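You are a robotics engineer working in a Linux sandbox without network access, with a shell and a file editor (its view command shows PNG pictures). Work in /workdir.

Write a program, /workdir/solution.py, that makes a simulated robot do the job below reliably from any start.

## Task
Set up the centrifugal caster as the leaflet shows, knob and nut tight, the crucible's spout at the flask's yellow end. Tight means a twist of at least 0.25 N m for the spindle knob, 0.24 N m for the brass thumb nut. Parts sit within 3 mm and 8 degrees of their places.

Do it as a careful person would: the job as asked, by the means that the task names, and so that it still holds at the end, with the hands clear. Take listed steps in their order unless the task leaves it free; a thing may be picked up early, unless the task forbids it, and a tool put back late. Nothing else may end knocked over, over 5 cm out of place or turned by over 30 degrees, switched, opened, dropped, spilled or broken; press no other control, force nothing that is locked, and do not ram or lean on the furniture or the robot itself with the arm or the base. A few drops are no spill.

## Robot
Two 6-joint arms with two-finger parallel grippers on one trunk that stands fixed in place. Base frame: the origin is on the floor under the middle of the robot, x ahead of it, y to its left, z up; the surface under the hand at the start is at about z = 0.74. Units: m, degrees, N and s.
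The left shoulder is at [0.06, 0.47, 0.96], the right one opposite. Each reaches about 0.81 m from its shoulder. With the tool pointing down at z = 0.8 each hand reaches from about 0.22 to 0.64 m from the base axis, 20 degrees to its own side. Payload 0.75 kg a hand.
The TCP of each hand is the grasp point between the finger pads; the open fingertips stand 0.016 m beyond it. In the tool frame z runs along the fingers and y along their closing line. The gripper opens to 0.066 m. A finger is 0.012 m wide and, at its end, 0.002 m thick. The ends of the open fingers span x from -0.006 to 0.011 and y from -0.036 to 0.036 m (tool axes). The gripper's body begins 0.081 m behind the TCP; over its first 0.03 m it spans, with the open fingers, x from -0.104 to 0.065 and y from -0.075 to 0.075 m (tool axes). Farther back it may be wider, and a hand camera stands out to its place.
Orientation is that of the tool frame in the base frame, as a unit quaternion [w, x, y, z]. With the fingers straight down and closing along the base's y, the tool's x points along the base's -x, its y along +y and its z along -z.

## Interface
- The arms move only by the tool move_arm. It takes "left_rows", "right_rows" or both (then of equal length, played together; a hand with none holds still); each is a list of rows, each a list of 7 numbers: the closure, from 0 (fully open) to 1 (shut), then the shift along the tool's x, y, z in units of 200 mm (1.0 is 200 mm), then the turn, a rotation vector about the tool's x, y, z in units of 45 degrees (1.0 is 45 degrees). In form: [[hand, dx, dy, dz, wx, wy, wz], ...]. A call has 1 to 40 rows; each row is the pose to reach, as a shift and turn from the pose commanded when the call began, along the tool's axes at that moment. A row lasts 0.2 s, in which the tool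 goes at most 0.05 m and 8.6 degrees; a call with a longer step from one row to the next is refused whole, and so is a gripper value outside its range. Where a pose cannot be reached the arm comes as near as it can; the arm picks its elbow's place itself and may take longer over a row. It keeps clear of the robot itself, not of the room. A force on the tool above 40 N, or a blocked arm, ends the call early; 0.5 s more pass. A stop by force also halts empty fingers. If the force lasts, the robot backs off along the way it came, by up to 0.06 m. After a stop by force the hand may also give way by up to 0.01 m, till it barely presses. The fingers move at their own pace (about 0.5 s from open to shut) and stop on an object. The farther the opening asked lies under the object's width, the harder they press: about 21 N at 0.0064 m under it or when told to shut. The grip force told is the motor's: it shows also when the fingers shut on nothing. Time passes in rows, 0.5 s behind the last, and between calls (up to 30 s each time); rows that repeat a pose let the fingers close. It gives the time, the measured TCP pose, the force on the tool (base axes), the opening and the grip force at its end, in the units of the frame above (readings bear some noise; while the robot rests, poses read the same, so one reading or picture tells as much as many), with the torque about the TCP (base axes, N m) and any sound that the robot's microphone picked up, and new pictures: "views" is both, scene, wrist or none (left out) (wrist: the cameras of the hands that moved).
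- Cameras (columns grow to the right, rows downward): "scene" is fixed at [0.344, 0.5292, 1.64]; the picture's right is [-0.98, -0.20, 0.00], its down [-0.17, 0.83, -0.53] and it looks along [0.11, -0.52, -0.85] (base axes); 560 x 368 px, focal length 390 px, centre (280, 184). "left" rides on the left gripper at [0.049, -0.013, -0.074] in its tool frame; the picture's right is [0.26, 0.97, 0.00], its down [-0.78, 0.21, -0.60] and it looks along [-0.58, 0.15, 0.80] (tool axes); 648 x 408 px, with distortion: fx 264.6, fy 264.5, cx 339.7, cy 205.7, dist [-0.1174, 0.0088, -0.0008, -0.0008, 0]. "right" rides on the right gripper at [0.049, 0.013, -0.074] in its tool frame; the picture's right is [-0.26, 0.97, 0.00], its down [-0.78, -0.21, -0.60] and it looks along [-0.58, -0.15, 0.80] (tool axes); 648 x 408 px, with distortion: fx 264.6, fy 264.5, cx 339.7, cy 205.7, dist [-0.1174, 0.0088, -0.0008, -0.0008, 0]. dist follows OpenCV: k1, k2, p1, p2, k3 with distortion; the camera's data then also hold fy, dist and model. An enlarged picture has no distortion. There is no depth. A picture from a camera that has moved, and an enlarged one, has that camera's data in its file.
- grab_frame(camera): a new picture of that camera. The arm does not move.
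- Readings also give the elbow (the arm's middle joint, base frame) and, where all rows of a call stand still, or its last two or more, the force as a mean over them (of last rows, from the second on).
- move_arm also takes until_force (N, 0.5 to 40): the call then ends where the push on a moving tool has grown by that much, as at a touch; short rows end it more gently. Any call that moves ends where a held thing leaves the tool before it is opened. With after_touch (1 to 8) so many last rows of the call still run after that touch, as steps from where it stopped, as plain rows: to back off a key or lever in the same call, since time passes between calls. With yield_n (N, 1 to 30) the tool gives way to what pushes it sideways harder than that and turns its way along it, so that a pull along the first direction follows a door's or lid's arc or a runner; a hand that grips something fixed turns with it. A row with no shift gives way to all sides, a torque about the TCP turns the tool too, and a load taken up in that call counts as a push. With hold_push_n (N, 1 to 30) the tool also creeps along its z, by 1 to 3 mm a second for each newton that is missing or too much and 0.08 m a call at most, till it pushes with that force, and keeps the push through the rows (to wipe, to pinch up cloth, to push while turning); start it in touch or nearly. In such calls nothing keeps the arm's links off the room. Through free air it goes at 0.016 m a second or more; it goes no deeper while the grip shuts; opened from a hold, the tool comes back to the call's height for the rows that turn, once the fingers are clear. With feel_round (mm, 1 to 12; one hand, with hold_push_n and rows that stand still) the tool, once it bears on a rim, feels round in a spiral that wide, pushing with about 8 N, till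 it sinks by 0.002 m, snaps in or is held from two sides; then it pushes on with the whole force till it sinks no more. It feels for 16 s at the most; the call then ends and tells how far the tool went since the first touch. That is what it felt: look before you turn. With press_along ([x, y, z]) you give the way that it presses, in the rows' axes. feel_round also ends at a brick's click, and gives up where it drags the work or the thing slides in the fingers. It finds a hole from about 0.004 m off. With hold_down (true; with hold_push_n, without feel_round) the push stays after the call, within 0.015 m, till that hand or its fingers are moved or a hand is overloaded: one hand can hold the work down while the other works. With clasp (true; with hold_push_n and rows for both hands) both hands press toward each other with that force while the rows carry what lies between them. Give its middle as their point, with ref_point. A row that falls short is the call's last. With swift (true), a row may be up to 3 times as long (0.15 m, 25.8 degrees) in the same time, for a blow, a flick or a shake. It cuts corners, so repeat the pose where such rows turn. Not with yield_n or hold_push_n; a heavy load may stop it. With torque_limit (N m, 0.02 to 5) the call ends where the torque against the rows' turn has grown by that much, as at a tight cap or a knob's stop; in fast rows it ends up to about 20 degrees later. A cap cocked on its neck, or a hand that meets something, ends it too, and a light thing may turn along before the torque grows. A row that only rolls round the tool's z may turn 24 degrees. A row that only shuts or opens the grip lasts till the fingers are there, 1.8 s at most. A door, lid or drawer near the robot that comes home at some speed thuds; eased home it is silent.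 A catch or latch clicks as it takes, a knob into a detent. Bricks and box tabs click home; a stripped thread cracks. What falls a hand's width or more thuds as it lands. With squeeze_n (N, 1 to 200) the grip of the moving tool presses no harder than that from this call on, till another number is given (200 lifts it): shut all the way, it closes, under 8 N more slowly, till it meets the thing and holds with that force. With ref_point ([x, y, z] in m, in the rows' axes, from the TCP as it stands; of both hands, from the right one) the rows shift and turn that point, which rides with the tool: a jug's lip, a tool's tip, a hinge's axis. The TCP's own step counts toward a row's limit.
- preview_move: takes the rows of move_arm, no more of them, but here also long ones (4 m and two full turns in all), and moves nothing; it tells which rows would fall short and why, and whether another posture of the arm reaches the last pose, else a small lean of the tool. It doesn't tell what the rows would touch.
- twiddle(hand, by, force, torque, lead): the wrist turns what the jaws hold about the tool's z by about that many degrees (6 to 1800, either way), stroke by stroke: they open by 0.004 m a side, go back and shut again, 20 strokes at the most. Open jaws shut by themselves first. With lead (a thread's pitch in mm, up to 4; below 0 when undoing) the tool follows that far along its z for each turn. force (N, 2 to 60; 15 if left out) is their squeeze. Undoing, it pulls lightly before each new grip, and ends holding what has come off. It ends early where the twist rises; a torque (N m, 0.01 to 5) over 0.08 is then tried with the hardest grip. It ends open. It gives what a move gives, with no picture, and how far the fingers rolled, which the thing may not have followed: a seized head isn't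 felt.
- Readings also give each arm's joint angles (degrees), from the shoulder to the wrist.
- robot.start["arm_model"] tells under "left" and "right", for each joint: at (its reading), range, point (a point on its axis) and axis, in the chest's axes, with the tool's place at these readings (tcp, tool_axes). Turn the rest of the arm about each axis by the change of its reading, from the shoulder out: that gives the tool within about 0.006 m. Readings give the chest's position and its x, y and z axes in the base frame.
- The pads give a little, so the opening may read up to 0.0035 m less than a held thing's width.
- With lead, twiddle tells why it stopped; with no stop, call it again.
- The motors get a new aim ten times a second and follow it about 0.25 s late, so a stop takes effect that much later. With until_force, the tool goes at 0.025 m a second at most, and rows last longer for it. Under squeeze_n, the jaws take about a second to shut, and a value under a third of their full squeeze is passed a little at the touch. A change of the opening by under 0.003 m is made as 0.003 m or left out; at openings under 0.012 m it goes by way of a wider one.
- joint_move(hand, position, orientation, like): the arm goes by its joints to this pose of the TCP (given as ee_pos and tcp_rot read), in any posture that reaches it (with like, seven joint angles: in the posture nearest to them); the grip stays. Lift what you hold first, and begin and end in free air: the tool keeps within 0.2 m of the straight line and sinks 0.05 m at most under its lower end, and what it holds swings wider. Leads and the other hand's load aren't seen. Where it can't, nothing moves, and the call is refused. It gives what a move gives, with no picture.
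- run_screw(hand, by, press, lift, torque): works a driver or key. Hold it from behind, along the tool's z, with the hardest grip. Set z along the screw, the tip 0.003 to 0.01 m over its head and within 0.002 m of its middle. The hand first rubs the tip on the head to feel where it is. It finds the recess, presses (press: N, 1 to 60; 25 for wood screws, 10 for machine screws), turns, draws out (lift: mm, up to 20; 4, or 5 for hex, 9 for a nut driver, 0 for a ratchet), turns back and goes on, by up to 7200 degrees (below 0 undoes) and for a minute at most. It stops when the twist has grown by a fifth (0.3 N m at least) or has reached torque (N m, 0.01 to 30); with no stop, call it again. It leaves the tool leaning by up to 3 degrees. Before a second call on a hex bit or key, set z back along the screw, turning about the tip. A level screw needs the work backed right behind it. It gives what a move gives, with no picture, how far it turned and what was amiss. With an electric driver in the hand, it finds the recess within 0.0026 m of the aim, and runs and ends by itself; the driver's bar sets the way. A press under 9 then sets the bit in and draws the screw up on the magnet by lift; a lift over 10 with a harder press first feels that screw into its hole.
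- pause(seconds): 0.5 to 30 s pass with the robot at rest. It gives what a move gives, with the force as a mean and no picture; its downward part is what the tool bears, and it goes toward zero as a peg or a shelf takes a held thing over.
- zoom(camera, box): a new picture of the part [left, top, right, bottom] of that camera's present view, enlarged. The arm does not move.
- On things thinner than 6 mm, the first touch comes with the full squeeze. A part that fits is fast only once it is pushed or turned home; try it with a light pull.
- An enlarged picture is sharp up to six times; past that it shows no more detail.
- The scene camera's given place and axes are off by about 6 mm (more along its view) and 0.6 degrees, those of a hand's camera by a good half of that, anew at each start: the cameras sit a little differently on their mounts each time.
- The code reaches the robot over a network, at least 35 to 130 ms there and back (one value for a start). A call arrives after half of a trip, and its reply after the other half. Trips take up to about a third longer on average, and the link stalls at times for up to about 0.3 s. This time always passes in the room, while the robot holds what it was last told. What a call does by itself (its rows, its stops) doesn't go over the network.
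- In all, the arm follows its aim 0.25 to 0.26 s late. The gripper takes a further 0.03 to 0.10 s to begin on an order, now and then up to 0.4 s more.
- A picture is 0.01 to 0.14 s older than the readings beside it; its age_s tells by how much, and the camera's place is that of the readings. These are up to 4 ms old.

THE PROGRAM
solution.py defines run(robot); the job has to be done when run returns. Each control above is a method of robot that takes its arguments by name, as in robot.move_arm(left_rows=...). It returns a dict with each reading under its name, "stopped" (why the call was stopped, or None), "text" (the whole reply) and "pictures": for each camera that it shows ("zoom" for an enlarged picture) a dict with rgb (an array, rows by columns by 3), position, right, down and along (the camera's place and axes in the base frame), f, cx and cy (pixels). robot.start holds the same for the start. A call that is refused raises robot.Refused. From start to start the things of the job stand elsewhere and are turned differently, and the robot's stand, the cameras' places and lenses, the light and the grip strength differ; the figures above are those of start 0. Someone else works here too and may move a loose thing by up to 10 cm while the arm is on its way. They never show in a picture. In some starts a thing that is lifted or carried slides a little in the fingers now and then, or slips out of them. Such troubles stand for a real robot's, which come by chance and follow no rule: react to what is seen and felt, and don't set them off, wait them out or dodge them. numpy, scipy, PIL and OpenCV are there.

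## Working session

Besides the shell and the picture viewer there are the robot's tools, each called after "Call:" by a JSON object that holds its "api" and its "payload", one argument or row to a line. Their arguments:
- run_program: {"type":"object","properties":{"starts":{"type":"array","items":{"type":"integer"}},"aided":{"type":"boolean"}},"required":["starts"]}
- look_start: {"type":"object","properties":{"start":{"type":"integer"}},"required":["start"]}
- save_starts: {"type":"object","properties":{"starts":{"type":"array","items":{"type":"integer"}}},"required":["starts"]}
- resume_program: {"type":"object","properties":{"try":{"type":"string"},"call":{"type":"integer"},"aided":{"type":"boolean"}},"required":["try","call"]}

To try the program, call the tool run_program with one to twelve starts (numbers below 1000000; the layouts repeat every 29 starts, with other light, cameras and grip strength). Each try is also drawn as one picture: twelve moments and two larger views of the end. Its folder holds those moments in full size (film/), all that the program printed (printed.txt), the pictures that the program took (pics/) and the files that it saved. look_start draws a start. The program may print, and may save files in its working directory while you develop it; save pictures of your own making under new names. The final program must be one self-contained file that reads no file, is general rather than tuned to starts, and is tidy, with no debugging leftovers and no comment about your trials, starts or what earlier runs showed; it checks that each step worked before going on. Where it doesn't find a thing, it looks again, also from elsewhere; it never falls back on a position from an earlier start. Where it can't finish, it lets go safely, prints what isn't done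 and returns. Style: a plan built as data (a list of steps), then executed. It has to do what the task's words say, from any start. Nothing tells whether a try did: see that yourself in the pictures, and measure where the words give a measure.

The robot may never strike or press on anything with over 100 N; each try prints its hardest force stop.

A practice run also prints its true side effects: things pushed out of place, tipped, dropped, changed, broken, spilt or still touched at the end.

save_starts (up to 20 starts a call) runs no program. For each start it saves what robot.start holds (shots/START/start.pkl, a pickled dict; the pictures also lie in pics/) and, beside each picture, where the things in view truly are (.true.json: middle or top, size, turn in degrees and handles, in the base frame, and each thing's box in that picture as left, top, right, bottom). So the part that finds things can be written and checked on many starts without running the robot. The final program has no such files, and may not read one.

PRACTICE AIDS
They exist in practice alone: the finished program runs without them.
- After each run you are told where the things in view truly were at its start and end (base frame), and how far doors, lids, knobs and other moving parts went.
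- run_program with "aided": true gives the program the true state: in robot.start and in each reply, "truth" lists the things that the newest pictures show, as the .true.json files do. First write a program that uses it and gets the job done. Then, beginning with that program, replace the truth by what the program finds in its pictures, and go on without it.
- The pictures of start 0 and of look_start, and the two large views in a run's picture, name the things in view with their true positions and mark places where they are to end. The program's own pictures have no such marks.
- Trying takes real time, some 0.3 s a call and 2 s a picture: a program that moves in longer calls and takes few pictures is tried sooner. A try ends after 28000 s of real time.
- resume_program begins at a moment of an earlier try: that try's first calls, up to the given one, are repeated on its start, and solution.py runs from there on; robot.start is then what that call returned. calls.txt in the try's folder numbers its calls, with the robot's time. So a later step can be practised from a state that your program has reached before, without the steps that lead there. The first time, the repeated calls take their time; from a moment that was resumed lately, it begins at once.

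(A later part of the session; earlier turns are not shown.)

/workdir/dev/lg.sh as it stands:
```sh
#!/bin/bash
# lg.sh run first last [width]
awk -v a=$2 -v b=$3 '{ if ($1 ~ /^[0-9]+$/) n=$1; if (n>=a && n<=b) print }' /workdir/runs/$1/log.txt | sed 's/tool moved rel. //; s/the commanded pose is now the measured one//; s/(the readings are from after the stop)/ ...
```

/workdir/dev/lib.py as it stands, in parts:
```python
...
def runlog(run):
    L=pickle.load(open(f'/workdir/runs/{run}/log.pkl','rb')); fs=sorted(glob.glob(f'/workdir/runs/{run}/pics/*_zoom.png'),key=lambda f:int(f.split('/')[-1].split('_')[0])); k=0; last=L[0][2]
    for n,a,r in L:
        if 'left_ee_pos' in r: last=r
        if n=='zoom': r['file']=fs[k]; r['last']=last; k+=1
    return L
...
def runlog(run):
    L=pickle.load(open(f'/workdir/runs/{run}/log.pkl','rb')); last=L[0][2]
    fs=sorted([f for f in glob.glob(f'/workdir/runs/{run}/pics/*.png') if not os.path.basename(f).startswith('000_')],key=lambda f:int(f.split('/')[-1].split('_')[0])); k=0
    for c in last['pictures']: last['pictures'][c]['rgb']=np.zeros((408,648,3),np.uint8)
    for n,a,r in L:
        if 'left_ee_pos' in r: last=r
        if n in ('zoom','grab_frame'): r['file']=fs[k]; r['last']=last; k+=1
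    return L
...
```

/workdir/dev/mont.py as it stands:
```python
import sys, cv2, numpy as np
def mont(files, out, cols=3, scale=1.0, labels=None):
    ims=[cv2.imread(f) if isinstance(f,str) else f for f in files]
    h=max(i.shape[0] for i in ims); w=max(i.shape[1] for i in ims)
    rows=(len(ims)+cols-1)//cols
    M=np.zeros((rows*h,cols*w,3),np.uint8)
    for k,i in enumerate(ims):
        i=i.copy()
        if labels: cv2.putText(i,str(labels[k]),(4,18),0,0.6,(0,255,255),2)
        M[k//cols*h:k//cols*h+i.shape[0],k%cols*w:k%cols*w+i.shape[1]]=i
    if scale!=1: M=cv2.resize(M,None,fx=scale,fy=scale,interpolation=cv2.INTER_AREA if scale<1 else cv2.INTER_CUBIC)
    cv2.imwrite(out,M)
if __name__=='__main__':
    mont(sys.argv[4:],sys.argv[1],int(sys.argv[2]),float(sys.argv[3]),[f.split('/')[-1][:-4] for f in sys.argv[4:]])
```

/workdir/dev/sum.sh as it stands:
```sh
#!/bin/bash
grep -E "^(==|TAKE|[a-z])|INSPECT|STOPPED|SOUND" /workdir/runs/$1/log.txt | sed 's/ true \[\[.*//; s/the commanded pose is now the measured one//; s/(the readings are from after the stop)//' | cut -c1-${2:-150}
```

```bash
cd /workdir; dev/sum.sh 026_start58 | head -30; dev/lg.sh 026_start58 48 110 210
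```

```text
== DONE find parts: call 40 t=46.1
== DONE make room for arm: call 40 t=46.1
TAKE arm l cost 5.6 w40 lean 40 cant 0 slant 0 at (347.0 129.8 740.0) to (545.7 57.0 802.0)
fit the arm: the arm does not go on
== RECOVER: call 84 t=152.6
   STOPPED move_arm stopped in row 8 (left hand): the arm was blocked; 
fit the arm: the left arm stopped: stopped in row 8 (left hand): the arm was blocked; 
== RECOVER: call 85 t=154.7
   STOPPED move_arm stopped in row 6 (left hand): the arm was blocked; 
fit the arm: the left arm stopped: stopped in row 6 (left hand): the arm was blocked; 
== RECOVER: call 86 t=156.4
   STOPPED move_arm stopped in row 6 (left hand): the arm was blocked; 
fit the arm: the left arm stopped: stopped in row 6 (left hand): the arm was blocked; 
== RECOVER: call 87 t=158.2
   STOPPED move_arm stopped in row 6 (left hand): the arm was blocked; 
fit the arm: the left arm stopped: stopped in row 6 (left hand): the arm was blocked; 
== RECOVER: call 88 t=159.8
   STOPPED move_arm stopped in row 6 (left hand): the arm was blocked; 
fit the arm: the left arm stopped: stopped in row 6 (left hand): the arm was blocked; 
== RECOVER: call 89 t=161.5
   STOPPED move_arm stopped in row 8 (left hand): the arm was blocked; 
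fit the arm: the left arm stopped: stopped in row 8 (left hand): the arm was blocked; 
== RECOVER: call 90 t=163.7
   STOPPED move_arm stopped in row 6 (left hand): the arm was blocked; 
fit the arm: the left arm stopped: stopped in row 6 (left hand): the arm was blocked; 
== RECOVER: call 91 t=165.3
   STOPPED move_arm stopped in row 7 (left hand): the arm was blocked; 
== RECOVER: call 92 t=167.3
== RECOVER: call 94 t=170.7
== RECOVER: call 99 t=178.4
  48 l follow 2 to (351.5 109.3 758.1) miss (0.4 0.0 -0.7)(-0.0 0.0 0.2) F(0.4 0.0 -2.0) M[-0.08, 0.01, 0.0] gap 54.0/0.0
  49 l grip 0 F(0.2 0.2 0.1) M[-0.11, -0.19, 0.08] gap 39.9/33.3
  50 l follow 3 to (351.9 109.3 779.3) miss (1.0 -1.2 -3.0)(0.0 0.2 0.1) F(1.2 -0.5 -7.9) M[-0.09, 0.15, -0.04] gap 39.9/33.1
  51 l pic33 held arm sup 0.96/457 change (1.1 0.0 -0.2)(0.1 -0.1 -0.1) at (350.5 128.4 759.0) tilt 0.3 true [[0.359, 0.115, 0.792] y-87.0 t0 z[0.759, 0.825]]
  52 l follow 1 to (352.1 107.2 776.9) miss (0.8 1.0 -0.5)(0.3 0.2 -0.0) F(-2.1 2.1 -4.8) M[0.11, -0.1, 0.12] gap 39.9/33.2
  53 l follow 11 to (484.5 74.8 887.8) miss (3.5 -1.5 1.2)(-0.2 -0.3 0.0) F(6.9 -3.9 -5.2) M[0.13, 0.07, -0.09] gap 39.9/33.1
  54 l pic34 held arm sup 0.94/455 change (-0.1 0.0 0.1)(-0.0 -0.0 0.1) at (486.8 93.4 871.9) tilt 0.5 true [[0.495, 0.079, 0.902] y-90.0 t1 z[0.868, 0.936]]
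  54 l pic34 base ok=False sup 0.00/0 (0.0 0.0 0.0)(0.0 0.0 -0.0)
  55 l follow 6 to (522.5 50.8 874.9) miss (1.3 -0.2 3.8)(-0.3 -0.4 0.1) F(-6.7 4.4 -5.2) M[0.03, -0.18, 0.08] gap 39.9/32.8
  56 l pic35 held arm sup 0.94/455 change (0.0 -0.0 -0.0)(0.1 0.0 -0.0) at (522.5 70.5 861.1) tilt 0.5 true [[0.531, 0.056, 0.891] y-90.0 t1 z[0.857, 0.926]]
  56 l pic35 base ok=False sup 0.21/33 (0.0 -0.0 0.0)(0.0 0.0 -0.0)
  57 l follow 8 to (546.1 35.8 864.9) miss (1.6 0.3 1.9)(-0.0 -0.1 0.0) F(-0.4 0.2 -5.3) M[0.15, 0.03, -0.09] gap 39.9/32.9
  58 l pic36 held arm sup 0.96/455 change (-0.0 -0.0 -0.0)(0.1 -0.0 -0.0) at (546.8 56.2 849.6) tilt 0.1 true [[0.557, 0.04, 0.88] y-90.0 t0 z[0.846, 0.913]]
  58 l pic36 base ok=True sup 0.97/63 (1.0 2.0 -3.6)(-0.2 0.5 0.8)
  59 l rub 3.5 (1.6 1.2 5.4)->(0.3 -0.9 -7.9) tilt 0.3 F(-12.8 7.0 -4.1) M[-0.05, -0.11, 0.11] gap 39.9/32.7
  60 l pic37 held arm sup 0.91/436 change (-2.3 -0.1 -4.2)(-0.3 10.6 0.1) at (545.0 55.9 837.7) tilt 10.9 true [[0.554, 0.032, 0.868] y-90.0 t11 z[0.804, 0.932]]
  60 l pic37 base ok=False sup 0.81/27 (0.0 -0.0 0.0)(-0.0 0.0 -0.0)
  61 l follow 6 to (546.5 37.5 833.9) miss (3.5 -6.2 19.1)(-2.0 -0.7 0.6) F(5.8 -3.7 5.0) M[0.33, 0.28, -0.07] gap 39.9/32.7
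  62 l pic38 held arm sup 0.84/414 change (-1.0 -0.1 -2.4)(0.3 4.6 -0.4) at (548.4 50.5 838.3) tilt 3.4 true [[0.557, 0.03, 0.871] y-90.0 t3 z[0.828, 0.913]]
  62 l pic38 base ok=False sup 0.00/0 (0.0 -0.0 0.0)(-0.0 0.0 0.0)
  63 l rub 3.5 (2.6 -6.5 26.8)->(5.5 -8.0 26.8) tilt 2.9 F(-8.5 5.1 14.3) M[0.68, 0.09, 0.2] gap 39.9/32.5
  64 l pic39 held arm sup 0.81/420 change (-0.7 0.0 1.0)(-0.4 -0.1 0.3) at (550.5 46.7 839.1) tilt 3.3 true [[0.557, 0.03, 0.873] y-90.0 t3 z[0.832, 0.915]]
  64 l pic39 base ok=False sup 0.00/0 (0.0 -0.0 0.0)(0.0 -0.0 0.0)
  65 l follow 9 to (546.1 38.8 833.4) miss (3.5 -7.2 22.2)(-2.4 -1.6 0.1) F(10.0 -7.5 3.7) M[0.35, -0.01, -0.02] gap 39.9/32.7
  66 l pic40 held arm sup 0.81/422 change (-0.0 0.0 0.0)(-0.0 -0.0 0.1) at (548.8 48.0 839.2) tilt 3.0 true [[0.555, 0.031, 0.873] y-90.0 t3 z[0.833, 0.914]]
  66 l pic40 base ok=False sup 0.00/0 (0.0 -0.0 0.0)(0.0 -0.0 0.0)
  67 l rub 4.5 (5.2 -10.2 27.7)->(7.3 -8.0 26.9) tilt 3.4 F(8.3 -5.5 12.9) M[0.6, 0.04, 0.0] gap 39.9/32.8
  68 l pic41 held arm sup 0.80/417 change (0.1 -0.0 -0.2)(0.1 0.0 -0.1) at (549.9 49.2 839.1) tilt 3.3 true [[0.557, 0.033, 0.873] y-90.0 t3 z[0.832, 0.915]]
  68 l pic41 base ok=False sup 0.00/0 (0.0 -0.0 0.0)(-0.0 -0.0 -0.0)
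  69 l follow 9 to (546.1 38.6 833.3) miss (4.4 -6.1 22.0)(-2.1 -1.2 0.4) F(2.2 -2.9 2.6) M[0.24, 0.04, 0.04] gap 39.9/33.1
  70 l pic42 held arm sup 0.87/421 change (-0.0 0.0 0.1)(-0.1 -0.0 0.1) at (549.7 49.0 838.8) tilt 2.4 true [[0.557, 0.032, 0.873] y-90.0 t3 z[0.834, 0.912]]
  70 l pic42 base ok=False sup 0.00/0 (0.0 -0.0 0.0)(-0.0 -0.0 0.0)
  71 l rub 3.5 (3.9 -7.9 27.3)->(5.4 -7.8 26.6) tilt 2.8 F(-10.3 6.5 15.2) M[0.68, 0.0, 0.16] gap 39.9/32.6
  72 l pic43 held arm sup 0.80/418 change (0.0 -0.0 -0.1)(0.1 -0.0 -0.1) at (550.5 48.2 839.0) tilt 2.8 true [[0.557, 0.031, 0.873] y-90.0 t3 z[0.833, 0.914]]
  72 l pic43 base ok=False sup 0.00/0 (0.0 -0.0 0.0)(-0.0 0.0 -0.0)
  73 l follow 9 to (546.1 38.6 833.3) miss (4.0 -6.2 21.9)(-2.2 -1.4 0.3) F(-0.1 -2.3 5.6) M[0.32, -0.03, 0.06] gap 39.9/32.7
  74 l pic44 held arm sup 0.83/418 change (0.0 0.0 0.0)(-0.0 -0.0 0.0) at (549.5 49.1 839.1) tilt 2.6 true [[0.556, 0.032, 0.873] y-90.0 t3 z[0.833, 0.913]]
  74 l pic44 base ok=False sup 0.00/0 (0.0 -0.0 0.0)(-0.0 -0.0 0.0)
  75 l rub 6.0 (6.4 -9.3 27.6)->(7.3 -8.7 26.7) tilt 3.4 F(-4.6 1.8 12.8) M[0.45, -0.08, 0.1] gap 39.9/33.0
  76 l pic45 held arm sup 0.80/415 change (0.0 -0.0 -0.2)(0.2 0.0 -0.1) at (549.7 48.9 839.3) tilt 3.3 true [[0.556, 0.032, 0.873] y-90.0 t4 z[0.832, 0.915]]
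  76 l pic45 base ok=False sup 0.00/0 (0.0 -0.0 0.0)(-0.0 -0.0 -0.0)
  77 l follow 9 to (546.0 38.5 833.3) miss (3.8 -6.1 22.0)(-2.1 -1.3 0.5) F(4.3 -2.3 3.1) M[0.21, 0.1, -0.04] gap 39.9/33.3
  78 l pic46 held arm sup 0.81/418 change (-0.0 0.0 0.1)(-0.1 -0.0 0.1) at (549.1 49.1 839.1) tilt 2.6 true [[0.556, 0.032, 0.873] y-90.0 t3 z[0.833, 0.913]]
  78 l pic46 base ok=False sup 0.00/0 (0.0 -0.0 0.0)(0.0 -0.0 0.0)
  79 l rub 4.0 (4.2 -8.4 27.6)->(7.2 -8.5 26.7) tilt 3.1 F(4.7 -1.6 15.3) M[0.65, 0.06, 0.04] gap 39.9/32.5
  80 l pic47 held arm sup 0.83/418 change (-0.1 -0.0 0.1)(0.0 -0.0 0.0) at (551.3 47.8 839.1) tilt 3.2 true [[0.558, 0.031, 0.873] y-90.0 t3 z[0.832, 0.914]]
  80 l pic47 base ok=False sup 0.00/0 (0.0 -0.0 0.0)(0.0 -0.0 0.0)
  81 l follow 9 to (546.0 38.7 833.3) miss (4.1 -6.1 21.9)(-2.0 -1.3 0.3) F(5.5 -4.3 4.0) M[0.23, 0.04, -0.02] gap 39.9/32.3
  82 l pic48 held arm sup 0.84/416 change (0.0 0.0 -0.0)(0.0 -0.0 -0.0) at (549.4 49.3 839.0) tilt 2.4 true [[0.556, 0.032, 0.873] y-90.0 t3 z[0.834, 0.912]]
  82 l pic48 base ok=False sup 0.00/0 (0.0 -0.0 0.0)(-0.0 0.0 0.0)
  83 l rub 8.0 (5.5 -8.7 27.5)->(7.9 -8.8 27.0) tilt 3.5 F(3.9 -5.2 12.2) M[0.54, -0.08, 0.07] gap 39.9/33.0
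  84 l pic49 held arm sup 0.80/415 change (0.0 -0.0 -0.2)(0.1 -0.0 -0.1) at (551.0 48.2 839.2) tilt 3.4 true [[0.557, 0.031, 0.873] y-89.0 t4 z[0.832, 0.915]]
  84 l pic49 base ok=False sup 0.00/0 (0.0 -0.0 0.0)(-0.0 0.0 -0.0)
fit the arm: the arm does not go on
== RECOVER: call 84 t=152.6
   STOPPED move_arm stopped in row 8 (left hand): the arm was blocked; 
  85 l follow 6 to (551.0 30.6 916.2) miss (-3.7 3.7 -61.2)(2.3 3.1 0.1) F(2.3 -0.2 -2.4) M[0.08, 0.08, -0.12] gap 39.9/33.2
fit the arm: the left arm stopped: stopped in row 8 (left hand): the arm was blocked; 
== RECOVER: call 85 t=154.7
   STOPPED move_arm stopped in row 6 (left hand): the arm was blocked; 
  86 l follow 6 to (547.2 34.3 915.1) miss (-2.8 0.1 -58.1)(0.6 1.9 0.1) F(3.4 -2.0 -3.0) M[0.09, 0.09, -0.11] gap 39.9/32.7
fit the arm: the left arm stopped: stopped in row 6 (left hand): the arm was blocked; 
== RECOVER: call 86 t=156.4
   STOPPED move_arm stopped in row 6 (left hand): the arm was blocked; 
  87 l follow 6 to (544.5 34.4 917.0) miss (-2.9 -2.4 -53.1)(0.5 2.0 -0.0) F(2.7 -1.6 -1.5) M[0.09, 0.07, -0.15] gap 39.9/32.9
fit the arm: the left arm stopped: stopped in row 6 (left hand): the arm was blocked; 
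== RECOVER: call 87 t=158.2
   STOPPED move_arm stopped in row 6 (left hand): the arm was blocked; 
  88 l follow 6 to (541.6 32.0 923.8) miss (-2.1 1.3 -61.4)(0.6 1.5 0.4) F(4.1 -2.2 -3.6) M[0.08, 0.12, -0.12] gap 39.9/33.0
fit the arm: the left arm stopped: stopped in row 6 (left hand): the arm was blocked; 
== RECOVER: call 88 t=159.8
   STOPPED move_arm stopped in row 6 (left hand): the arm was blocked; 
  89 l follow 6 to (539.5 33.3 922.4) miss (-2.1 -0.2 -54.6)(0.4 2.2 0.3) F(3.0 -2.2 -2.4) M[0.02, 0.14, -0.12] gap 39.9/33.0
fit the arm: the left arm stopped: stopped in row 6 (left hand): the arm was blocked; 
== RECOVER: call 89 t=161.5
   STOPPED move_arm stopped in row 8 (left hand): the arm was blocked; 
  90 l follow 7 to (537.4 33.1 927.8) miss (-0.4 -1.1 -43.6)(0.5 2.4 0.3) F(-1.1 0.8 -2.7) M[0.03, 0.07, -0.09] gap 39.9/33.0
fit the arm: the left arm stopped: stopped in row 8 (left hand): the arm was blocked; 
== RECOVER: call 90 t=163.7
   STOPPED move_arm stopped in row 6 (left hand): the arm was blocked; 
  91 l follow 7 to (537.0 32.0 944.2) miss (-1.6 0.0 -54.4)(0.4 1.3 0.1) F(3.0 -1.2 -3.0) M[0.06, 0.12, -0.09] gap 39.9/33.0
fit the arm: the left arm stopped: stopped in row 6 (left hand): the arm was blocked; 
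== RECOVER: call 91 t=165.3
   STOPPED move_arm stopped in row 7 (left hand): the arm was blocked; 
  92 l follow 7 to (535.4 32.1 949.9) miss (-1.2 -1.1 -45.9)(0.2 1.5 -0.1) F(2.5 -1.4 -2.0) M[0.03, 0.14, -0.12] gap 39.9/32.7
== RECOVER: call 92 t=167.3
  93 l follow 7 to (534.3 31.0 963.9) miss (1.6 -2.9 -15.9)(-0.2 1.2 0.4) F(6.9 -4.1 -10.7) M[-0.05, -0.13, 0.15] gap 39.9/33.4
  94 JUMP
== RECOVER: call 94 t=170.7
  95 l follow 6 to (536.0 27.6 1009.5) miss (-8.4 2.9 -36.6)(2.3 5.2 0.2) F(-6.2 3.4 -6.7) M[-0.03, -0.11, 0.12] gap 39.9/33.1
  96 l follow 1 to (527.5 30.5 966.9) miss (-0.4 -0.1 -11.1)(0.2 0.8 0.1) F(17.8 -10.1 -4.8) M[0.21, 0.03, -0.11] gap 39.9/33.1
  97 l follow 1 to (527.1 30.4 949.7) miss (0.3 -0.6 -1.5)(-0.2 0.0 0.1) F(-3.1 2.8 -6.0) M[-0.01, -0.07, 0.07] gap 39.9/33.3
  98 l follow 1 to (527.4 29.8 942.2) miss (1.3 -2.5 9.9)(-0.8 -0.7 0.1) F(-6.8 3.5 -4.9) M[0.0, -0.07, 0.05] gap 39.9/32.9
  99 l grip 50 F(7.2 -4.0 1.1) M[0.08, 0.09, -0.13] gap 49.9/0.1
== RECOVER: call 99 t=178.4
  100 l grip 62 F(11.5 -5.6 1.2) M[0.1, 0.07, -0.14] gap 61.9/0.0
  101 l follow 7 to (528.0 26.1 1014.4) miss (-17.7 9.3 -73.6)(6.3 11.4 -0.1) F(6.2 -2.0 1.5) M[0.01, 0.15, -0.09] gap 61.9/0.1
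  102 l follow 29 to (280.0 420.0 1060.0) miss (-2.1 0.6 -1.9)(-0.2 0.2 -0.2) F(-0.6 2.0 -1.7) M[0.01, 0.03, -0.04] gap 61.9/0.1
  103 r follow 5 to (280.0 -420.0 1060.0) miss (-0.7 -0.2 1.5)(-0.0 0.1 0.3) F(2.9 0.2 2.6) M[-0.02, 0.16, 0.0] gap 66.0/0.1
```

```bash
cd /workdir; for r in runs/02[3-6]_*; do echo "## $r"; awk '/^TAKE arm/{on=1; print substr($0,1,120)} /DONE fit arm/{on=0} on && / rub /{print substr($0,1,110); n=1; next} on && n && /held arm/{print substr($0,1,130); n=0}' $r/log.txt | head -9; done | sed 's/M\[.*//; s/pic[0-9]* held arm//; s/ true.*//' | cut -c1-125
```

```text
## runs/023_start7
## runs/024_start4
## runs/025_start19
TAKE arm r cost 5.1 w40 lean 20 cant 0 slant 0 at (414.1 -68.9 740.0) to (400.0 -75.0 740.0)
TAKE arm r cost 12.0 w44 lean 48 cant -4 slant 0 at (398.6 33.8 740.0) to (599.0 3.2 802.0)
## runs/025_start2
TAKE arm r cost 3.8 w40 lean 24 cant -4 slant 0 at (279.9 -15.2 740.0) to (500.1 1.9 802.0)
  243 r rub 3.5 (-0.4 1.6 6.3)->(0.4 -0.6 -9.8) tilt 0.5 F(-2.5 -2.5 -4.1) 
  244 r  sup 0.93/341 change (0.0 -0.0 0.1)(0.2 -0.0 -0.1) at (500.0 2.9 831.5) tilt 0.2
  247 r rub 3.5 (0.4 1.3 9.7)->(-0.2 -1.7 -8.7) tilt 0.7 F(-11.7 -11.0 -3.4) 
  248 r  sup 0.90/383 change (0.0 -0.2 -0.1)(1.4 -0.7 -0.7) at (499.8 1.9 803.7) tilt 1.3
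## runs/025_start4
TAKE arm l cost 1.2 w40 lean 20 cant -8 slant 0 at (253.1 -12.3 740.0) to (260.0 -0.0 740.0)
TAKE arm r cost 1.8 w40 lean 20 cant -0 slant 0 at (261.3 -3.1 740.0) to (462.9 2.2 802.0)
  108 r rub 3.5 (1.2 0.5 7.9)->(-0.6 -0.0 -10.3) tilt 0.7 F(-4.2 -3.4 -4.1) 
  109 r  sup 0.87/367 change (0.0 0.0 0.1)(0.1 0.0 -0.0) at (462.9 2.6 829.7) tilt 0.5
  112 r rub 3.5 (0.6 0.7 4.3)->(-0.5 -0.8 -8.0) tilt 0.7 F(2.5 1.7 5.9) 
  113 r  sup 0.82/390 change (-0.2 0.1 -0.5)(-1.1 -0.8 0.5) at (462.9 2.0 803.8) tilt 1.5
## runs/025_start5
TAKE arm l cost 5.8 w40 lean 32 cant -8 slant 0 at (251.2 49.9 740.0) to (455.6 2.5 802.0)
TAKE arm r cost 2.8 w40 lean 20 cant 4 slant 0 at (262.6 -3.3 740.0) to (455.6 2.5 802.0)
  112 r rub 3.5 (1.1 -0.5 6.5)->(-0.4 0.8 -6.9) tilt 0.4 F(1.8 2.9 -2.5) 
  113 r  sup 0.89/362 change (-0.0 0.0 0.0)(-0.2 -0.0 0.1) at (455.9 2.2 833.1) tilt 0.6
  116 r rub 3.5 (-0.0 -0.2 5.1)->(-1.3 -0.0 -7.2) tilt 0.7 F(-8.1 -8.5 -4.5) 
  117 r  sup 0.81/373 change (-0.2 0.1 -0.3)(-0.5 -0.7 0.3) at (455.1 1.3 804.3) tilt 1.0
## runs/025_start6
TAKE arm l cost 51.4 w40 lean 20 cant 0 slant 0 at (589.7 121.1 740.0) to (548.3 220.9 740.0)
TAKE arm l cost 3.0 w40 lean 8 cant -0 slant 0 at (548.8 217.0 740.0) to (260.0 50.0 740.0)
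TAKE arm l cost 2.2 w40 lean 20 cant 0 slant 0 at (262.2 43.9 740.0) to (448.5 35.8 802.0)
  104 l rub 3.5 (-0.3 -1.5 5.8)->(1.0 0.6 -6.9) tilt 0.4 F(-3.8 2.5 -4.0) 
  105 l  sup 0.79/421 change (0.1 0.0 -1.5)(-0.0 3.0 0.0) at (449.9 36.3 835.0) tilt 3.3
  108 l rub 3.5 (0.8 -1.4 5.0)->(0.2 0.4 -7.5) tilt 0.7 F(2.5 -2.1 4.8) 
  109 l  sup 0.79/377 change (-0.8 0.1 -1.6)(-0.3 4.3 0.1) at (448.8 35.0 805.7) tilt 4.4
## runs/025_start7
TAKE arm l cost 2.1 w40 lean 20 cant 0 slant 0 at (315.3 105.7 740.0) to (516.7 108.2 802.0)
  73 l rub 3.5 (0.7 -0.8 9.1)->(0.6 0.6 -8.2) tilt 0.4 F(-5.1 3.3 -4.2) 
  74 l  sup 0.87/420 change (0.1 -0.1 -0.2)(0.2 0.1 -0.0) at (517.0 109.5 832.4) tilt 0.6
  77 l rub 3.5 (0.9 0.7 5.9)->(-0.1 0.3 -7.2) tilt 0.3 F(-1.0 1.3 -1.3) 
  78 l  sup 0.88/393 change (-0.6 0.1 0.4)(-0.3 0.2 0.1) at (516.9 108.1 803.7) tilt 0.5
## runs/026_start40
TAKE arm l cost 8.0 w40 lean 48 cant 4 slant 0 at (469.2 134.9 740.0) to (556.2 9.8 802.0)
TAKE arm l cost 9.1 w40 lean 28 cant 0 slant 0 at (546.4 131.2 740.0) to (460.0 125.0 740.0)
TAKE arm l cost 8.5 w40 lean 48 cant 4 slant 0 at (480.8 148.6 740.0) to (556.2 9.8 802.0)
  106 l rub 3.5 (-0.7 0.1 1.8)->(0.5 -0.0 -10.1) tilt 0.3 F(2.8 -0.9 -1.8) 
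  107 l  sup 0.90/346 change (-0.0 0.3 0.5)(-0.5 0.1 1.0) at (556.4 8.7 801.6) tilt 0.6
## runs/026_start42
TAKE arm l cost 3.2 w40 lean 24 cant 4 slant 0 at (337.6 94.4 740.0) to (515.9 69.9 802.0)
  118 l rub 3.5 (-0.9 0.9 4.5)->(0.2 0.4 -11.1) tilt 0.5 F(1.7 0.3 -5.0) 
  119 l  sup 0.89/414 change (0.1 0.1 0.5)(-0.4 -1.1 0.3) at (516.1 70.5 828.9) tilt 0.6
  122 l rub 3.5 (0.7 0.2 7.0)->(0.2 -0.7 -7.9) tilt 0.3 F(-6.9 3.8 -2.4) 
  123 l  sup 0.87/389 change (-0.5 -0.0 -0.6)(-0.9 2.4 0.0) at (515.9 69.4 804.6) tilt 2.5
## runs/026_start45
TAKE arm r cost 1.1 w40 lean 8 cant 0 slant 0 at (312.8 -271.1 740.0) to (458.9 -101.8 802.0)
TAKE arm r cost 1.1 w40 lean 12 cant 0 slant 0 at (297.8 -218.0 740.0) to (458.9 -101.8 802.0)
  110 r rub 3.5 (0.5 -0.6 5.4)->(-0.5 0.9 -8.0) tilt 0.6 F(-3.1 -2.1 -3.0) 
  111 r  sup 0.86/365 change (0.1 0.0 0.0)(0.2 0.1 -0.1) at (458.7 -102.2 832.3) tilt 0.5
  114 r rub 3.5 (0.3 0.8 5.7)->(-0.3 0.6 -7.9) tilt 0.5 F(2.7 1.5 -2.9) 
  115 r  sup 0.80/353 change (0.0 0.1 -0.2)(-0.5 0.1 0.2) at (458.6 -102.8 803.7) tilt 1.0
## runs/026_start48
TAKE arm r cost 14.3 w40 lean 43 cant -8 slant 0 at (398.6 31.9 740.0) to (598.4 1.5 802.0)
  107 r rub 3.5 (0.2 -1.7 3.3)->(-1.2 0.8 -16.6) tilt 3.4 F(2.8 2.6 -3.9) 
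  108 r  sup 0.61/394 change (6.5 -1.8 1.3)(3.5 11.8 -2.7) at (598.6 -0.8 819.9) tilt 12.3
  111 r rub 3.5 (0.1 -2.5 3.5)->(2.9 -1.8 -5.4) tilt 9.5 F(3.2 -0.4 1.2) 
  112 r  sup 0.74/85 change (1.5 1.2 -0.9)(-2.9 3.9 1.7) at (599.1 -1.6 805.9) tilt 5.0
  114 r rub 3.5 (0.7 -3.4 -0.0)->(1.7 -2.6 -2.0) tilt 6.7 F(-19.0 -13.8 4.1) 
  115 r  sup 0.80/374 change (-0.4 0.9 -1.7)(-1.9 -0.7 0.7) at (598.0 -2.1 807.4) tilt 5.8
TAKE arm r cost 64.0 w5 lean 20 cant -0 slant 0 at (599.1 -1.0 803.7) to (593.0 -104.4 803.7)
## runs/026_start50
## runs/026_start55
TAKE arm l cost 5.9 w40 lean 40 cant 4 slant 0 at (364.8 18.5 740.0) to (559.9 62.7 802.0)
  75 l rub 3.5 (2.4 2.1 1.7)->(0.4 -0.7 -7.7) tilt 0.1 F(2.2 -0.9 -2.7) 
  76 l  sup 0.95/443 change (0.2 0.1 0.1)(-0.8 0.2 0.6) at (561.0 61.9 832.6) tilt 1.0
  79 l rub 3.5 (1.2 -0.9 8.5)->(-0.4 0.0 -8.7) tilt 0.5 F(2.1 -1.2 -2.2) 
  80 l  sup 0.93/360 change (0.1 0.1 0.2)(-0.4 -0.3 0.4) at (560.2 62.6 802.3) tilt 0.3
## runs/026_start57
TAKE arm l cost 1.3 w40 lean 8 cant 0 slant 0 at (358.7 162.8 740.0) to (508.3 163.0 802.0)
  116 l rub 3.5 (1.3 -0.9 6.1)->(0.0 -0.3 -7.3) tilt 0.3 F(-6.3 5.0 -3.7) 
  117 l  sup 0.87/433 change (0.1 -0.2 -0.8)(-0.3 1.9 -0.4) at (508.1 162.2 833.8) tilt 2.2
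  120 l rub 3.5 (0.6 -1.3 6.8)->(0.1 0.8 -7.5) tilt 0.5 F(-6.4 5.0 -3.1) 
  121 l  sup 0.87/410 change (-0.1 -0.1 -0.8)(-0.2 2.1 -0.2) at (508.3 162.8 804.9) tilt 2.4
## runs/026_start58
TAKE arm l cost 5.6 w40 lean 40 cant 0 slant 0 at (347.0 129.8 740.0) to (545.7 57.0 802.0)
  59 l rub 3.5 (1.6 1.2 5.4)->(0.3 -0.9 -7.9) tilt 0.3 F(-12.8 7.0 -4.1) 
  60 l  sup 0.91/436 change (-2.3 -0.1 -4.2)(-0.3 10.6 0.1) at (545.0 55.9 837.7) tilt 10.9
  63 l rub 3.5 (2.6 -6.5 26.8)->(5.5 -8.0 26.8) tilt 2.9 F(-8.5 5.1 14.3) 
  64 l  sup 0.81/420 change (-0.7 0.0 1.0)(-0.4 -0.1 0.3) at (550.5 46.7 839.1) tilt 3.3
  67 l rub 4.5 (5.2 -10.2 27.7)->(7.3 -8.0 26.9) tilt 3.4 F(8.3 -5.5 12.9) 
  68 l  sup 0.80/417 change (0.1 -0.0 -0.2)(0.1 0.0 -0.1) at (549.9 49.2 839.1) tilt 3.3
  71 l rub 3.5 (3.9 -7.9 27.3)->(5.4 -7.8 26.6) tilt 2.8 F(-10.3 6.5 15.2) 
  72 l  sup 0.80/418 change (0.0 -0.0 -0.1)(0.1 -0.0 -0.1) at (550.5 48.2 839.0) tilt 2.8
## runs/026_start59
TAKE arm r cost 1.4 w40 lean 8 cant 0 slant 0 at (331.6 -212.6 740.0) to (500.2 -107.1 802.0)
TAKE arm r cost 1.4 w40 lean 8 cant 0 slant 0 at (331.8 -211.8 740.0) to (500.2 -107.1 802.0)
TAKE arm r cost 1.4 w40 lean 8 cant 0 slant 0 at (331.8 -211.7 740.0) to (500.2 -107.1 802.0)
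TAKE arm r cost 1.4 w40 lean 8 cant 0 slant 0 at (331.9 -212.0 740.0) to (500.2 -107.1 802.0)
TAKE arm r cost 1.4 w40 lean 8 cant 0 slant 0 at (332.0 -211.8 740.0) to (500.2 -107.1 802.0)
TAKE arm r cost 1.4 w40 lean 8 cant 0 slant 0 at (331.8 -211.5 740.0) to (500.2 -107.1 802.0)
TAKE arm r cost 1.4 w40 lean 8 cant 0 slant 0 at (331.9 -211.6 740.0) to (500.2 -107.1 802.0)
TAKE arm r cost 1.4 w40 lean 8 cant 0 slant 0 at (331.7 -211.8 740.0) to (500.2 -107.1 802.0)
## runs/026_start61
TAKE arm r cost 6.1 w40 lean 40 cant -4 slant 0 at (333.5 -3.5 740.0) to (548.1 -9.6 802.0)
  133 r rub 3.5 (-0.2 -0.9 5.1)->(0.0 1.1 -8.4) tilt 0.4 F(-6.2 -3.7 -4.5) 
  134 r  sup 0.93/347 change (-2.7 -0.4 -1.7)(1.7 -7.0 -1.1) at (549.1 -8.2 834.5) tilt 6.9
  137 r rub 3.5 (0.9 -0.7 8.6)->(-0.5 0.8 -7.3) tilt 2.5 F(-0.7 -0.6 0.6) 
  138 r  sup 0.87/413 change (0.6 0.1 0.3)(-0.3 1.4 0.1) at (547.9 -9.8 803.2) tilt 1.5
## runs/026_start66
TAKE arm l cost 3.1 w40 lean 28 cant 0 slant 0 at (330.0 22.4 740.0) to (496.3 54.2 802.0)
  122 l rub 3.5 (-0.4 -0.2 4.0)->(0.1 1.7 -8.6) tilt 0.8 F(-8.8 5.9 -4.4) 
  123 l  sup 0.90/425 change (-0.1 0.0 0.0)(-0.2 0.0 0.1) at (495.3 55.7 831.9) tilt 0.9
  126 l rub 3.5 (0.4 -0.2 4.9)->(0.9 0.7 -8.2) tilt 0.2 F(5.9 -3.7 -2.6) 
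  127 l  sup 0.84/388 change (-0.3 0.0 -0.1)(-0.1 0.8 0.0) at (496.0 54.6 803.7) tilt 1.1
## runs/026_start68
TAKE arm r cost 48.2 w40 lean 16 cant 0 slant 0 at (513.9 -70.0 740.0) to (425.2 -106.9 740.0)
TAKE arm r cost 7.6 w40 lean 28 cant 0 slant 0 at (429.4 -106.5 740.0) to (460.0 75.0 740.0)
TAKE arm l cost 14.1 w40 lean 43 cant 8 slant 0 at (461.7 76.1 740.0) to (598.6 43.1 802.0)
```

```bash
cd /workdir; dev/lg.sh 026_start48 96 132 200 | sed 's/M\[[^]]*\] //; s/pic[0-9]* //'
```

```text
  96 r grip 0 F(3.0 1.2 0.0) gap 40.5/29.8
  97 r follow 3 to (400.2 5.8 783.1) miss (1.5 2.3 1.4)(0.4 -0.2 0.0) F(1.2 0.1 -5.5) gap 40.0/29.1
  98 r held arm sup 0.88/452 change (1.5 -0.9 1.1)(2.4 0.0 -2.4) at (398.7 37.5 763.3) tilt 3.6 true [[0.408, 0.021, 0.796] y-81.0 t4 z[0.76, 0.831]]
  99 r follow 1 to (400.6 8.2 785.9) miss (1.4 0.2 -0.9)(0.0 0.1 -0.2) F(-3.2 -3.3 -5.1) gap 40.0/28.4
  100 r follow 10 to (533.9 -64.2 892.9) miss (3.2 0.5 -0.1)(0.2 -0.1 -0.1) F(-2.1 -0.5 -6.3) gap 40.0/28.6
  101 r held arm sup 0.84/452 change (-0.2 -0.0 0.1)(0.3 -0.2 -0.3) at (537.3 -33.8 871.3) tilt 0.6 true [[0.544, -0.05, 0.904] y-90.0 t1 z[0.869, 0.939]]
  101 r base ok=False sup 0.00/0 (0.0 0.0 0.0)(-0.0 -0.0 0.0)
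  102 r follow 6 to (572.9 -41.8 879.9) miss (2.2 0.8 6.8)(0.4 -0.7 0.1) F(8.2 4.8 -3.5) gap 40.0/28.4
  103 r follow 1 to (572.9 -41.8 879.9) miss (1.4 0.3 3.8)(0.3 -0.4 -0.0) F(-9.8 -6.0 -6.5) gap 40.0/28.8
  104 r held arm sup 0.82/452 change (0.1 -0.0 -0.0)(0.0 -0.0 -0.0) at (574.4 -11.9 862.0) tilt 0.4 true [[0.582, -0.028, 0.894] y-90.0 t0 z[0.86, 0.929]]
  104 r base ok=True sup 0.77/48 (1.4 -0.2 0.0)(-0.0 -0.1 0.0)
  105 r follow 8 to (595.6 -28.7 868.6) miss (1.1 -0.4 -2.9)(0.1 0.1 -0.5) F(10.3 5.0 -6.4) gap 40.0/28.5
  106 r held arm sup 0.83/384 change (0.1 0.1 -0.2)(-0.2 0.1 0.2) at (598.5 1.1 845.0) tilt 4.2 true [[0.603, -0.016, 0.876] y-91.0 t4 z[0.835, 0.918]]
  106 r base ok=True sup 0.71/79 (0.2 -1.3 -1.2)(-0.0 0.4 -0.2)
  107 r rub 3.5 (0.2 -1.7 3.3)->(-1.2 0.8 -16.6) tilt 3.4 F(2.8 2.6 -3.9) gap 39.8/28.7
  108 r held arm sup 0.61/394 change (6.5 -1.8 1.3)(3.5 11.8 -2.7) at (598.6 -0.8 819.9) tilt 12.3 true [[0.6, -0.007, 0.854] y-93.0 t12 z[0.794, 0.913]]
  108 r base ok=True sup 0.65/80 (-0.1 -0.9 1.5)(-0.1 -0.5 0.2)
  109 r follow 4 to (595.1 -30.3 837.5) miss (0.4 -1.3 -4.4)(0.2 0.1 -0.2) F(19.1 7.2 -5.3) gap 39.8/28.5
  110 r held arm sup 0.82/391 change (-1.3 0.5 3.0)(0.5 -1.8 0.1) at (597.5 3.6 813.3) tilt 8.4 true [[0.601, -0.013, 0.844] y-91.0 t9 z[0.792, 0.896]]
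  110 r base ok=True sup 0.68/91 (0.9 -4.6 1.8)(-0.2 -0.7 0.1)
  111 r rub 3.5 (0.1 -2.5 3.5)->(2.9 -1.8 -5.4) tilt 9.5 F(3.2 -0.4 1.2) gap 39.8/28.8
  112 r held arm sup 0.74/85 change (1.5 1.2 -0.9)(-2.9 3.9 1.7) at (599.1 -1.6 805.9) tilt 5.0 true [[0.603, -0.012, 0.837] y-90.0 t5 z[0.797, 0.876]]
  112 r base ok=True sup 0.62/103 (-0.2 -0.5 0.3)(-0.1 -0.2 0.1)
  113 r follow 3 to (594.9 -32.9 820.3) miss (0.7 -3.4 7.0)(0.1 -0.0 0.1) F(-11.1 -11.5 -1.3) gap 39.8/27.9
  114 r rub 3.5 (0.7 -3.4 -0.0)->(1.7 -2.6 -2.0) tilt 6.7 F(-19.0 -13.8 4.1) gap 40.0/28.3
  115 r held arm sup 0.80/374 change (-0.4 0.9 -1.7)(-1.9 -0.7 0.7) at (598.0 -2.1 807.4) tilt 5.8 true [[0.603, -0.013, 0.837] y-90.0 t6 z[0.789, 0.885]]
  115 r base ok=True sup 0.70/112 (0.4 -0.5 -0.1)(-0.1 -0.1 -0.0)
  116 r follow 3 to (595.7 -30.8 820.5) miss (2.0 -4.1 4.9)(0.6 0.3 0.2) F(8.5 -3.5 0.2) gap 40.3/29.2
  117 r follow 3 to (595.7 -30.8 820.5) miss (1.7 -4.2 5.0)(0.6 0.1 -0.1) F(9.5 -1.3 -2.6) gap 40.3/29.8
  118 r follow 3 to (595.7 -30.8 820.5) miss (1.9 -3.9 4.9)(0.4 0.3 -0.1) F(9.2 -2.4 -1.1) gap 40.3/29.1
  119 r follow 3 to (595.7 -30.8 820.5) miss (2.1 -3.6 4.9)(0.1 0.3 0.1) F(0.8 -8.4 1.6) gap 40.3/29.5
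  120 r grip 50 F(5.7 2.1 -2.4) gap 50.4/0.0
  121 r follow 5 to (596.9 -29.6 850.4) miss (-2.3 -1.0 -0.6)(-0.4 0.2 0.0) F(-9.2 -4.2 -0.1) gap 50.4/0.1
  122 r base ok=False sup 0.49/125 (0.0 0.0 0.0)(0.0 -0.0 0.0)
  123 r arm ok=True sup 0.79/454 (0.8 4.0 -0.4)(0.8 0.4 -0.4)
  INSPECT arm miss (2.5 0.6 1.7)(0.4 -0.5 0.2) sup 0.79 true [[0.605, -0.011, 0.835] y-90.0 t0 z[0.802, 0.868]]
fit the arm: the arm does not sit right
== RECOVER: call 123 t=199.6
  124 l grip 62 F(1.3 -0.2 0.1) gap 61.6/0.0
  125 r grip 62 F(-0.1 -0.6 -0.3) gap 62.3/0.1
  126 r follow 7 to (596.2 -28.2 912.4) miss (-1.8 0.0 -2.5)(-0.0 0.2 0.1) F(12.1 6.9 -1.7) gap 62.3/0.1
TAKE arm r cost 64.0 w5 lean 20 cant -0 slant 0 at (599.1 -1.0 803.7) to (593.0 -104.4 803.7)
  127 r grip 24 F(5.2 3.2 -1.2) gap 24.2/0.1
  128 r follow 27 to (598.4 -180.2 904.2) miss (-0.8 -1.1 0.7)(-0.1 -0.1 0.2) F(4.4 2.7 0.4) gap 24.2/0.1
  129 r arm ok=True sup 0.73/472 (-1.8 -1.9 1.0)(-0.4 0.0 0.5)
  130 r follow 4 to (600.0 -178.9 868.0) miss (-1.8 -0.8 0.0)(-0.2 0.3 0.2) F(-3.7 -2.0 -2.5) gap 24.2/0.0
  131 r arm ok=True sup 0.78/485 (-0.0 -0.5 0.8)(-0.2 0.0 -0.2)
  132 r follow 3 to (599.9 -178.7 847.7) miss (-1.9 -1.0 -3.3)(-0.4 0.4 0.1) F(1.1 1.1 -0.9) gap 24.2/0.1
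```

```bash
cd /workdir; dev/lg.sh 026_start68 135 160 200 | sed 's/M\[[^]]*\] //; s/pic[0-9]* //'
```

```text
  135 l follow 6 to (572.3 36.2 881.4) miss (1.4 -0.4 4.9)(-0.3 -0.4 -0.3) F(7.0 -3.5 -3.6) gap 39.8/21.7
  136 l follow 1 to (572.3 36.2 881.4) miss (0.6 0.1 1.7)(-0.2 -0.1 -0.1) F(-8.4 3.3 -5.6) gap 39.8/21.4
  137 l held arm sup 0.92/448 change (0.5 0.1 -1.1)(0.0 0.2 0.1) at (574.8 57.3 860.2) tilt 0.2 true [[0.581, 0.051, 0.893] y-90.0 t0 z[0.86, 0.926]]
  137 l base ok=False sup 0.00/0 (0.0 0.0 0.0)(0.0 0.0 -0.0)
  138 l follow 8 to (594.7 22.1 871.7) miss (1.7 0.4 -0.6)(-0.1 -0.1 0.3) F(-8.5 4.6 -6.5) gap 39.8/20.9
  139 l held arm sup 0.88/448 change (-0.4 -0.2 0.9)(0.4 -0.2 -0.3) at (599.5 41.4 847.5) tilt 4.6 true [[0.605, 0.038, 0.881] y-90.0 t5 z[0.84, 0.923]]
  139 l base ok=True sup 0.86/56 (1.1 -0.3 0.1)(-0.2 0.0 0.2)
   STOPPED move_arm stopped in row 32 (left hand): the held thing left the tool; 
fit the arm: the left arm stopped: stopped in row 32 (left hand): the held thing left the tool; 
  141 l grip 50 F(-11.6 6.3 0.4) gap 50.3/0.0
== RECOVER: call 141 t=221.8
  142 l grip 62 F(9.2 -4.2 -0.1) gap 62.6/0.1
  143 l follow 7 to (593.9 20.7 910.6) miss (-14.5 9.0 -38.1)(2.9 5.5 0.4) F(11.6 -6.7 -2.4) gap 62.6/0.0
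  144 JUMP
  145 r grip 62 F(0.7 -0.1 0.1) gap 61.9/0.0
  146 l base ok=False sup 0.18/115 (0.0 0.0 0.0)(0.0 0.0 0.0)
  147 l arm ok=False sup 0.33/441 (0.0 0.0 -0.0)(-0.0 0.0 0.0)
  148 l arm ok=False sup 0.39/485 (0.0 0.0 0.0)(0.0 -0.0 -0.0)
  149 l arm ok=False sup 0.38/464 (0.0 -0.0 -0.0)(-0.0 0.0 0.0)
  150 l arm ok=False sup 0.40/467 (0.0 0.0 -0.0)(-0.0 0.0 0.0)
  151 l arm ok=False sup 0.36/469 (0.0 0.0 -0.0)(-0.0 0.0 -0.0)
  152 l arm ok=False sup 0.37/469 (0.0 -0.0 -0.0)(-0.0 0.0 -0.0)
  153 l arm ok=False sup 0.36/480 (0.0 0.0 -0.0)(-0.0 -0.0 0.0)
  154 l arm ok=False sup 0.41/484 (0.0 0.0 -0.0)(-0.0 0.0 0.0)
  155 l arm ok=False sup 0.37/479 (0.0 -0.0 -0.0)(-0.0 0.0 0.0)
  156 l arm ok=False sup 0.41/476 (0.0 -0.0 -0.0)(-0.0 0.0 0.0)
fit the arm: the arm does not show on its seat
== RECOVER: call 156 t=226.8
  157 l grip 66 F(5.1 -2.2 0.2) gap 66.0/0.0
  158 l follow 7 to (579.3 30.0 931.7) miss (-26.9 16.2 -77.0)(6.8 11.1 -0.4) F(-12.4 6.8 -0.1) gap 66.0/0.0
  159 r grip 66 F(-0.2 0.0 -0.6) gap 66.0/0.1
  160 l follow 26 to (470.0 150.0 1020.0) miss (-0.3 -0.7 -5.7)(0.4 0.7 -0.1) F(-0.8 -0.2 -2.1) gap 66.0/0.0
```

```bash
cd /workdir; grep -B3 -A1 -E "STOPPED.*left the tool|is not in the fingers" runs/*/log.txt | sed 's/M\[[^]]*\] //; s/pic[0-9]* //; s/^runs\///; s/\/log.txt//' | cut -c1-190; ls runs | wc -l; for r in runs/0*; do echo -n "$(basename $r):$(grep -c '^TAKE' $r/log.txt 2>/dev/null) "; done
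```

```text
014_start4-  65 r follow 4 to (250.2 -32.1 758.9) miss (-0.2 -0.3 9.2)(0.2 -0.2 0.1) F(-0.4 0.3 2.3) gap 58.0/0.0
014_start4-  66 r follow 4 to (250.2 -32.1 758.9) miss (-0.2 -0.5 9.0)(0.2 -0.2 0.1) F(0.2 -0.9 2.1) gap 58.0/0.1
014_start4-  67 r grip 0 F(-2.0 -3.0 2.2) gap 39.8/33.0
014_start4:   STOPPED move_arm stopped in row 4 (right hand): the held thing left the tool; the commanded pose is now the measured one
014_start4-  68 r follow 4 to (250.0 -32.6 792.7) miss (3.6 6.8 7.8)(1.3 -0.9 0.0) F(-1.0 -2.5 0.1) gap 0.0/26.1
--
016_start12-  44 l follow 4 to (286.2 67.4 783.5) miss (-0.1 0.8 -5.0)(0.3 0.4 0.1) F(0.8 -0.2 -7.0) gap 39.9/27.0
016_start12-  45 l held arm sup 0.93/436 change (0.7 -0.1 -0.1)(0.3 -0.5 -0.2) at (284.4 90.9 760.0) tilt 0.8 true [[0.279, 0.079, 0.793] y-92.0 t0 z[0.76, 0.827]]
016_start12-== taken arm: call 45 t=60.4
016_start12:   STOPPED move_arm stopped in row 6 (left hand): the held thing left the tool; the commanded pose is now the measured one
016_start12-  46 l follow 13 to (516.5 40.8 898.5) miss (-131.2 12.1 -62.8)(-1.2 0.1 -1.6) F(3.4 -2.0 0.6) gap 0.0/21.0
--
021_start2-   STOPPED move_arm stopped in row 4 (right hand): the force on the tool passed its limit at 40 N (the readings are from after the stop); the commanded pose is now the measured on
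021_start2-  131 r follow 6 to (494.9 -33.0 893.2) miss (-0.5 0.0 -60.2)(0.1 0.3 -1.3) F(-9.4 -7.5 -5.9) gap 40.0/28.6
021_start2-== RECOVER: call 131 t=192.3
021_start2:   STOPPED move_arm stopped in row 8 (right hand): the held thing left the tool; the commanded pose is now the measured one
021_start2-  132 r follow 6 to (494.4 -33.0 893.0) miss (-26.1 -25.8 -62.8)(-7.6 8.6 -0.0) F(-0.7 -3.8 7.5) gap 0.0/20.2
--
026_start61-  438 l grip 0 F(-1.0 -0.3 -0.2) gap 51.0/21.2
026_start61-  439 l follow 3 to (419.4 23.6 781.4) miss (0.4 0.4 -1.5)(0.1 0.1 0.2) F(-1.8 2.9 -2.4) gap 51.0/21.1
026_start61-  440 l held large weight sup 0.92/162 change (0.6 0.1 -0.4)(-0.1 0.1 0.0) at (420.4 23.5 760.5) tilt 0.3 true [[0.426, 0.034, 0.767] y-156.0 t0 z[0.761, 0.773]] [[0.555, 0.124, 
026_start61:   STOPPED move_arm stopped in row 6 (left hand): the held thing left the tool; the commanded pose is now the measured one
026_start61-  441 l follow 5 to (420.3 23.5 859.8) miss (0.9 -2.9 5.0)(-0.9 -0.4 0.1) F(-0.9 1.1 -0.1) gap 0.0/12.4
--
026_start68-  138 l follow 8 to (594.7 22.1 871.7) miss (1.7 0.4 -0.6)(-0.1 -0.1 0.3) F(-8.5 4.6 -6.5) gap 39.8/20.9
026_start68-  139 l held arm sup 0.88/448 change (-0.4 -0.2 0.9)(0.4 -0.2 -0.3) at (599.5 41.4 847.5) tilt 4.6 true [[0.605, 0.038, 0.881] y-90.0 t5 z[0.84, 0.923]]
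026_start68-  139 l base ok=True sup 0.86/56 tool moved rel. (1.1 -0.3 0.1)(-0.2 0.0 0.2)
026_start68:   STOPPED move_arm stopped in row 32 (left hand): the held thing left the tool; the commanded pose is now the measured one
026_start68-fit the arm: the left arm stopped: stopped in row 32 (left hand): the held thing left the tool; the commanded pose is now the measured one
61
002_start1: 004_start0: 005_start0: 006_start0:0 007_start0:0 008_start0:0 009_start0:0 009_start29:0 010_start0:0 011_start0:0 012_start1:0 012_start10:0 012_start11:0 012_start13:0 012_start14:0 012_start16:0 012_start19:0 012_start21:0 012_start24:0 012_start28:0 012_start4:0 012_start6:0 013_start10:0 013_start4:0 013_start6:0 014_start4:0 014_start5:0 015_start10:0 016_start12:0 016_start18:0 016_start4:0 017_start4:0 018_start4:0 019_start2:3 019_start5:18 020_start2:0 021_start2:2 021_start4:2 021_start5:1 021_start7:4 022_start7:0 023_start7:0 024_start4:0 025_start19:4 025_start2:16 025_start4:14 025_start5:17 025_start6:18 025_start7:8 026_start40:18 026_start42:14 026_start45:14 026_start48:4 026_start50:0 026_start55:9 026_start57:19 026_start58:1 026_start59:11 026_start61:20 026_start66:20 026_start68:4 
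```

```bash
cd /workdir; ls runs/026_start68 | head -20; ls runs/026_start68/film; cd dev; python3 - <<'E'
from lib import *
L=runlog('026_start68')
for c in range(139,147):
    n,a,r=L[c]
    print(c,n,r.get('time'),r.get('left_finger_gap'),r.get('left_gripper_force'),[ (t['centre'],t['yaw'],t['tilt'],t['foot_top_z']) for t in r.get('truth',[]) if t['name']=='caster arm'])
print(L[140][2]['text'])
E
```

```text
calls.txt
film
film.png
log.pkl
log.txt
pics
printed.txt
solution.py
state_141.pkl
state_156.pkl
state_281.pkl
state_338.pkl
state_396.pkl
state_454.pkl
state_512.pkl
state_570.pkl
state_628.pkl
state_68.pkl
state_86.pkl
00_0s.png
01_44s.png
02_92s.png
03_140s.png
04_198s.png
05_277s.png
06_435s.png
07_612s.png
08_760s.png
09_890s.png
10_1103s.png
11_1283s.png
139 zoom None None None [([0.605, 0.038, 0.881], -90.0, 5, [0.84, 0.923])]
140 move_arm 220.6 0.0 17.3 [([0.625, 0.046, 0.843], -32.0, 14, [0.773, 0.913])]
141 move_arm 221.8 0.0503 0.0 [([0.625, 0.046, 0.843], -33.0, 14, [0.773, 0.913])]
142 move_arm 222.7 0.0626 0.1 [([0.625, 0.046, 0.843], -33.0, 14, [0.773, 0.913])]
143 move_arm 225.1 0.0626 0.0 [([0.625, 0.046, 0.843], -33.0, 14, [0.773, 0.913])]
144 joint_move 225.9 0.0626 0.2 [([0.625, 0.046, 0.843], -33.0, 14, [0.773, 0.913])]
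145 move_arm 226.8 0.0626 0.2 [([0.625, 0.046, 0.843], -33.0, 14, [0.773, 0.913])]
146 zoom None None None [([0.625, 0.046, 0.843], -33.0, 14, [0.773, 0.913])]
time: 220.6
left_ee_pos: [0.5986, 0.0283, 0.8517]
left_tcp_rot: [0.326, 0.685, 0.617, -0.21]
left_wrist_force: [7.6, -4.2, 0.4]
left_ft_torque: [0.13, 0.14, -0.15]
left_finger_gap: 0.0
left_gripper_force: 17.3
left_joint angles: [30.3, 66.5, 0.0, 30.0, 40.6, 58.0, -80.1]
left_elbow: [0.318, 0.319, 1.0251]
right_ee_pos: [0.294, -0.4163, 1.0623]
right_tcp_rot: [0.007, -0.019, 1.0, 0.004]
right_wrist_force: [1.2, -0.3, 0.0]
right_ft_torque: [0.0, 0.0, -0.04]
right_finger_gap: 0.05
right_gripper_force: 0.1
right_joint angles: [12.7, -23.1, 0.0, 112.6, 0.3, 89.7, 10.5]
right_elbow: [-0.001, -0.484, 1.259]
left joints allow a turn about the tool's z of: [90.0, -250.0]
chest position: [-0.0002, -0.0, 0.96]
chest axes: [[1.0, 0.0, 0.0], [0.0, 1.0, 0.0], [0.0, 0.0, 1.0]]
stopped in row 32 (left hand): the held thing left the tool; the commanded pose is now the measured one
```

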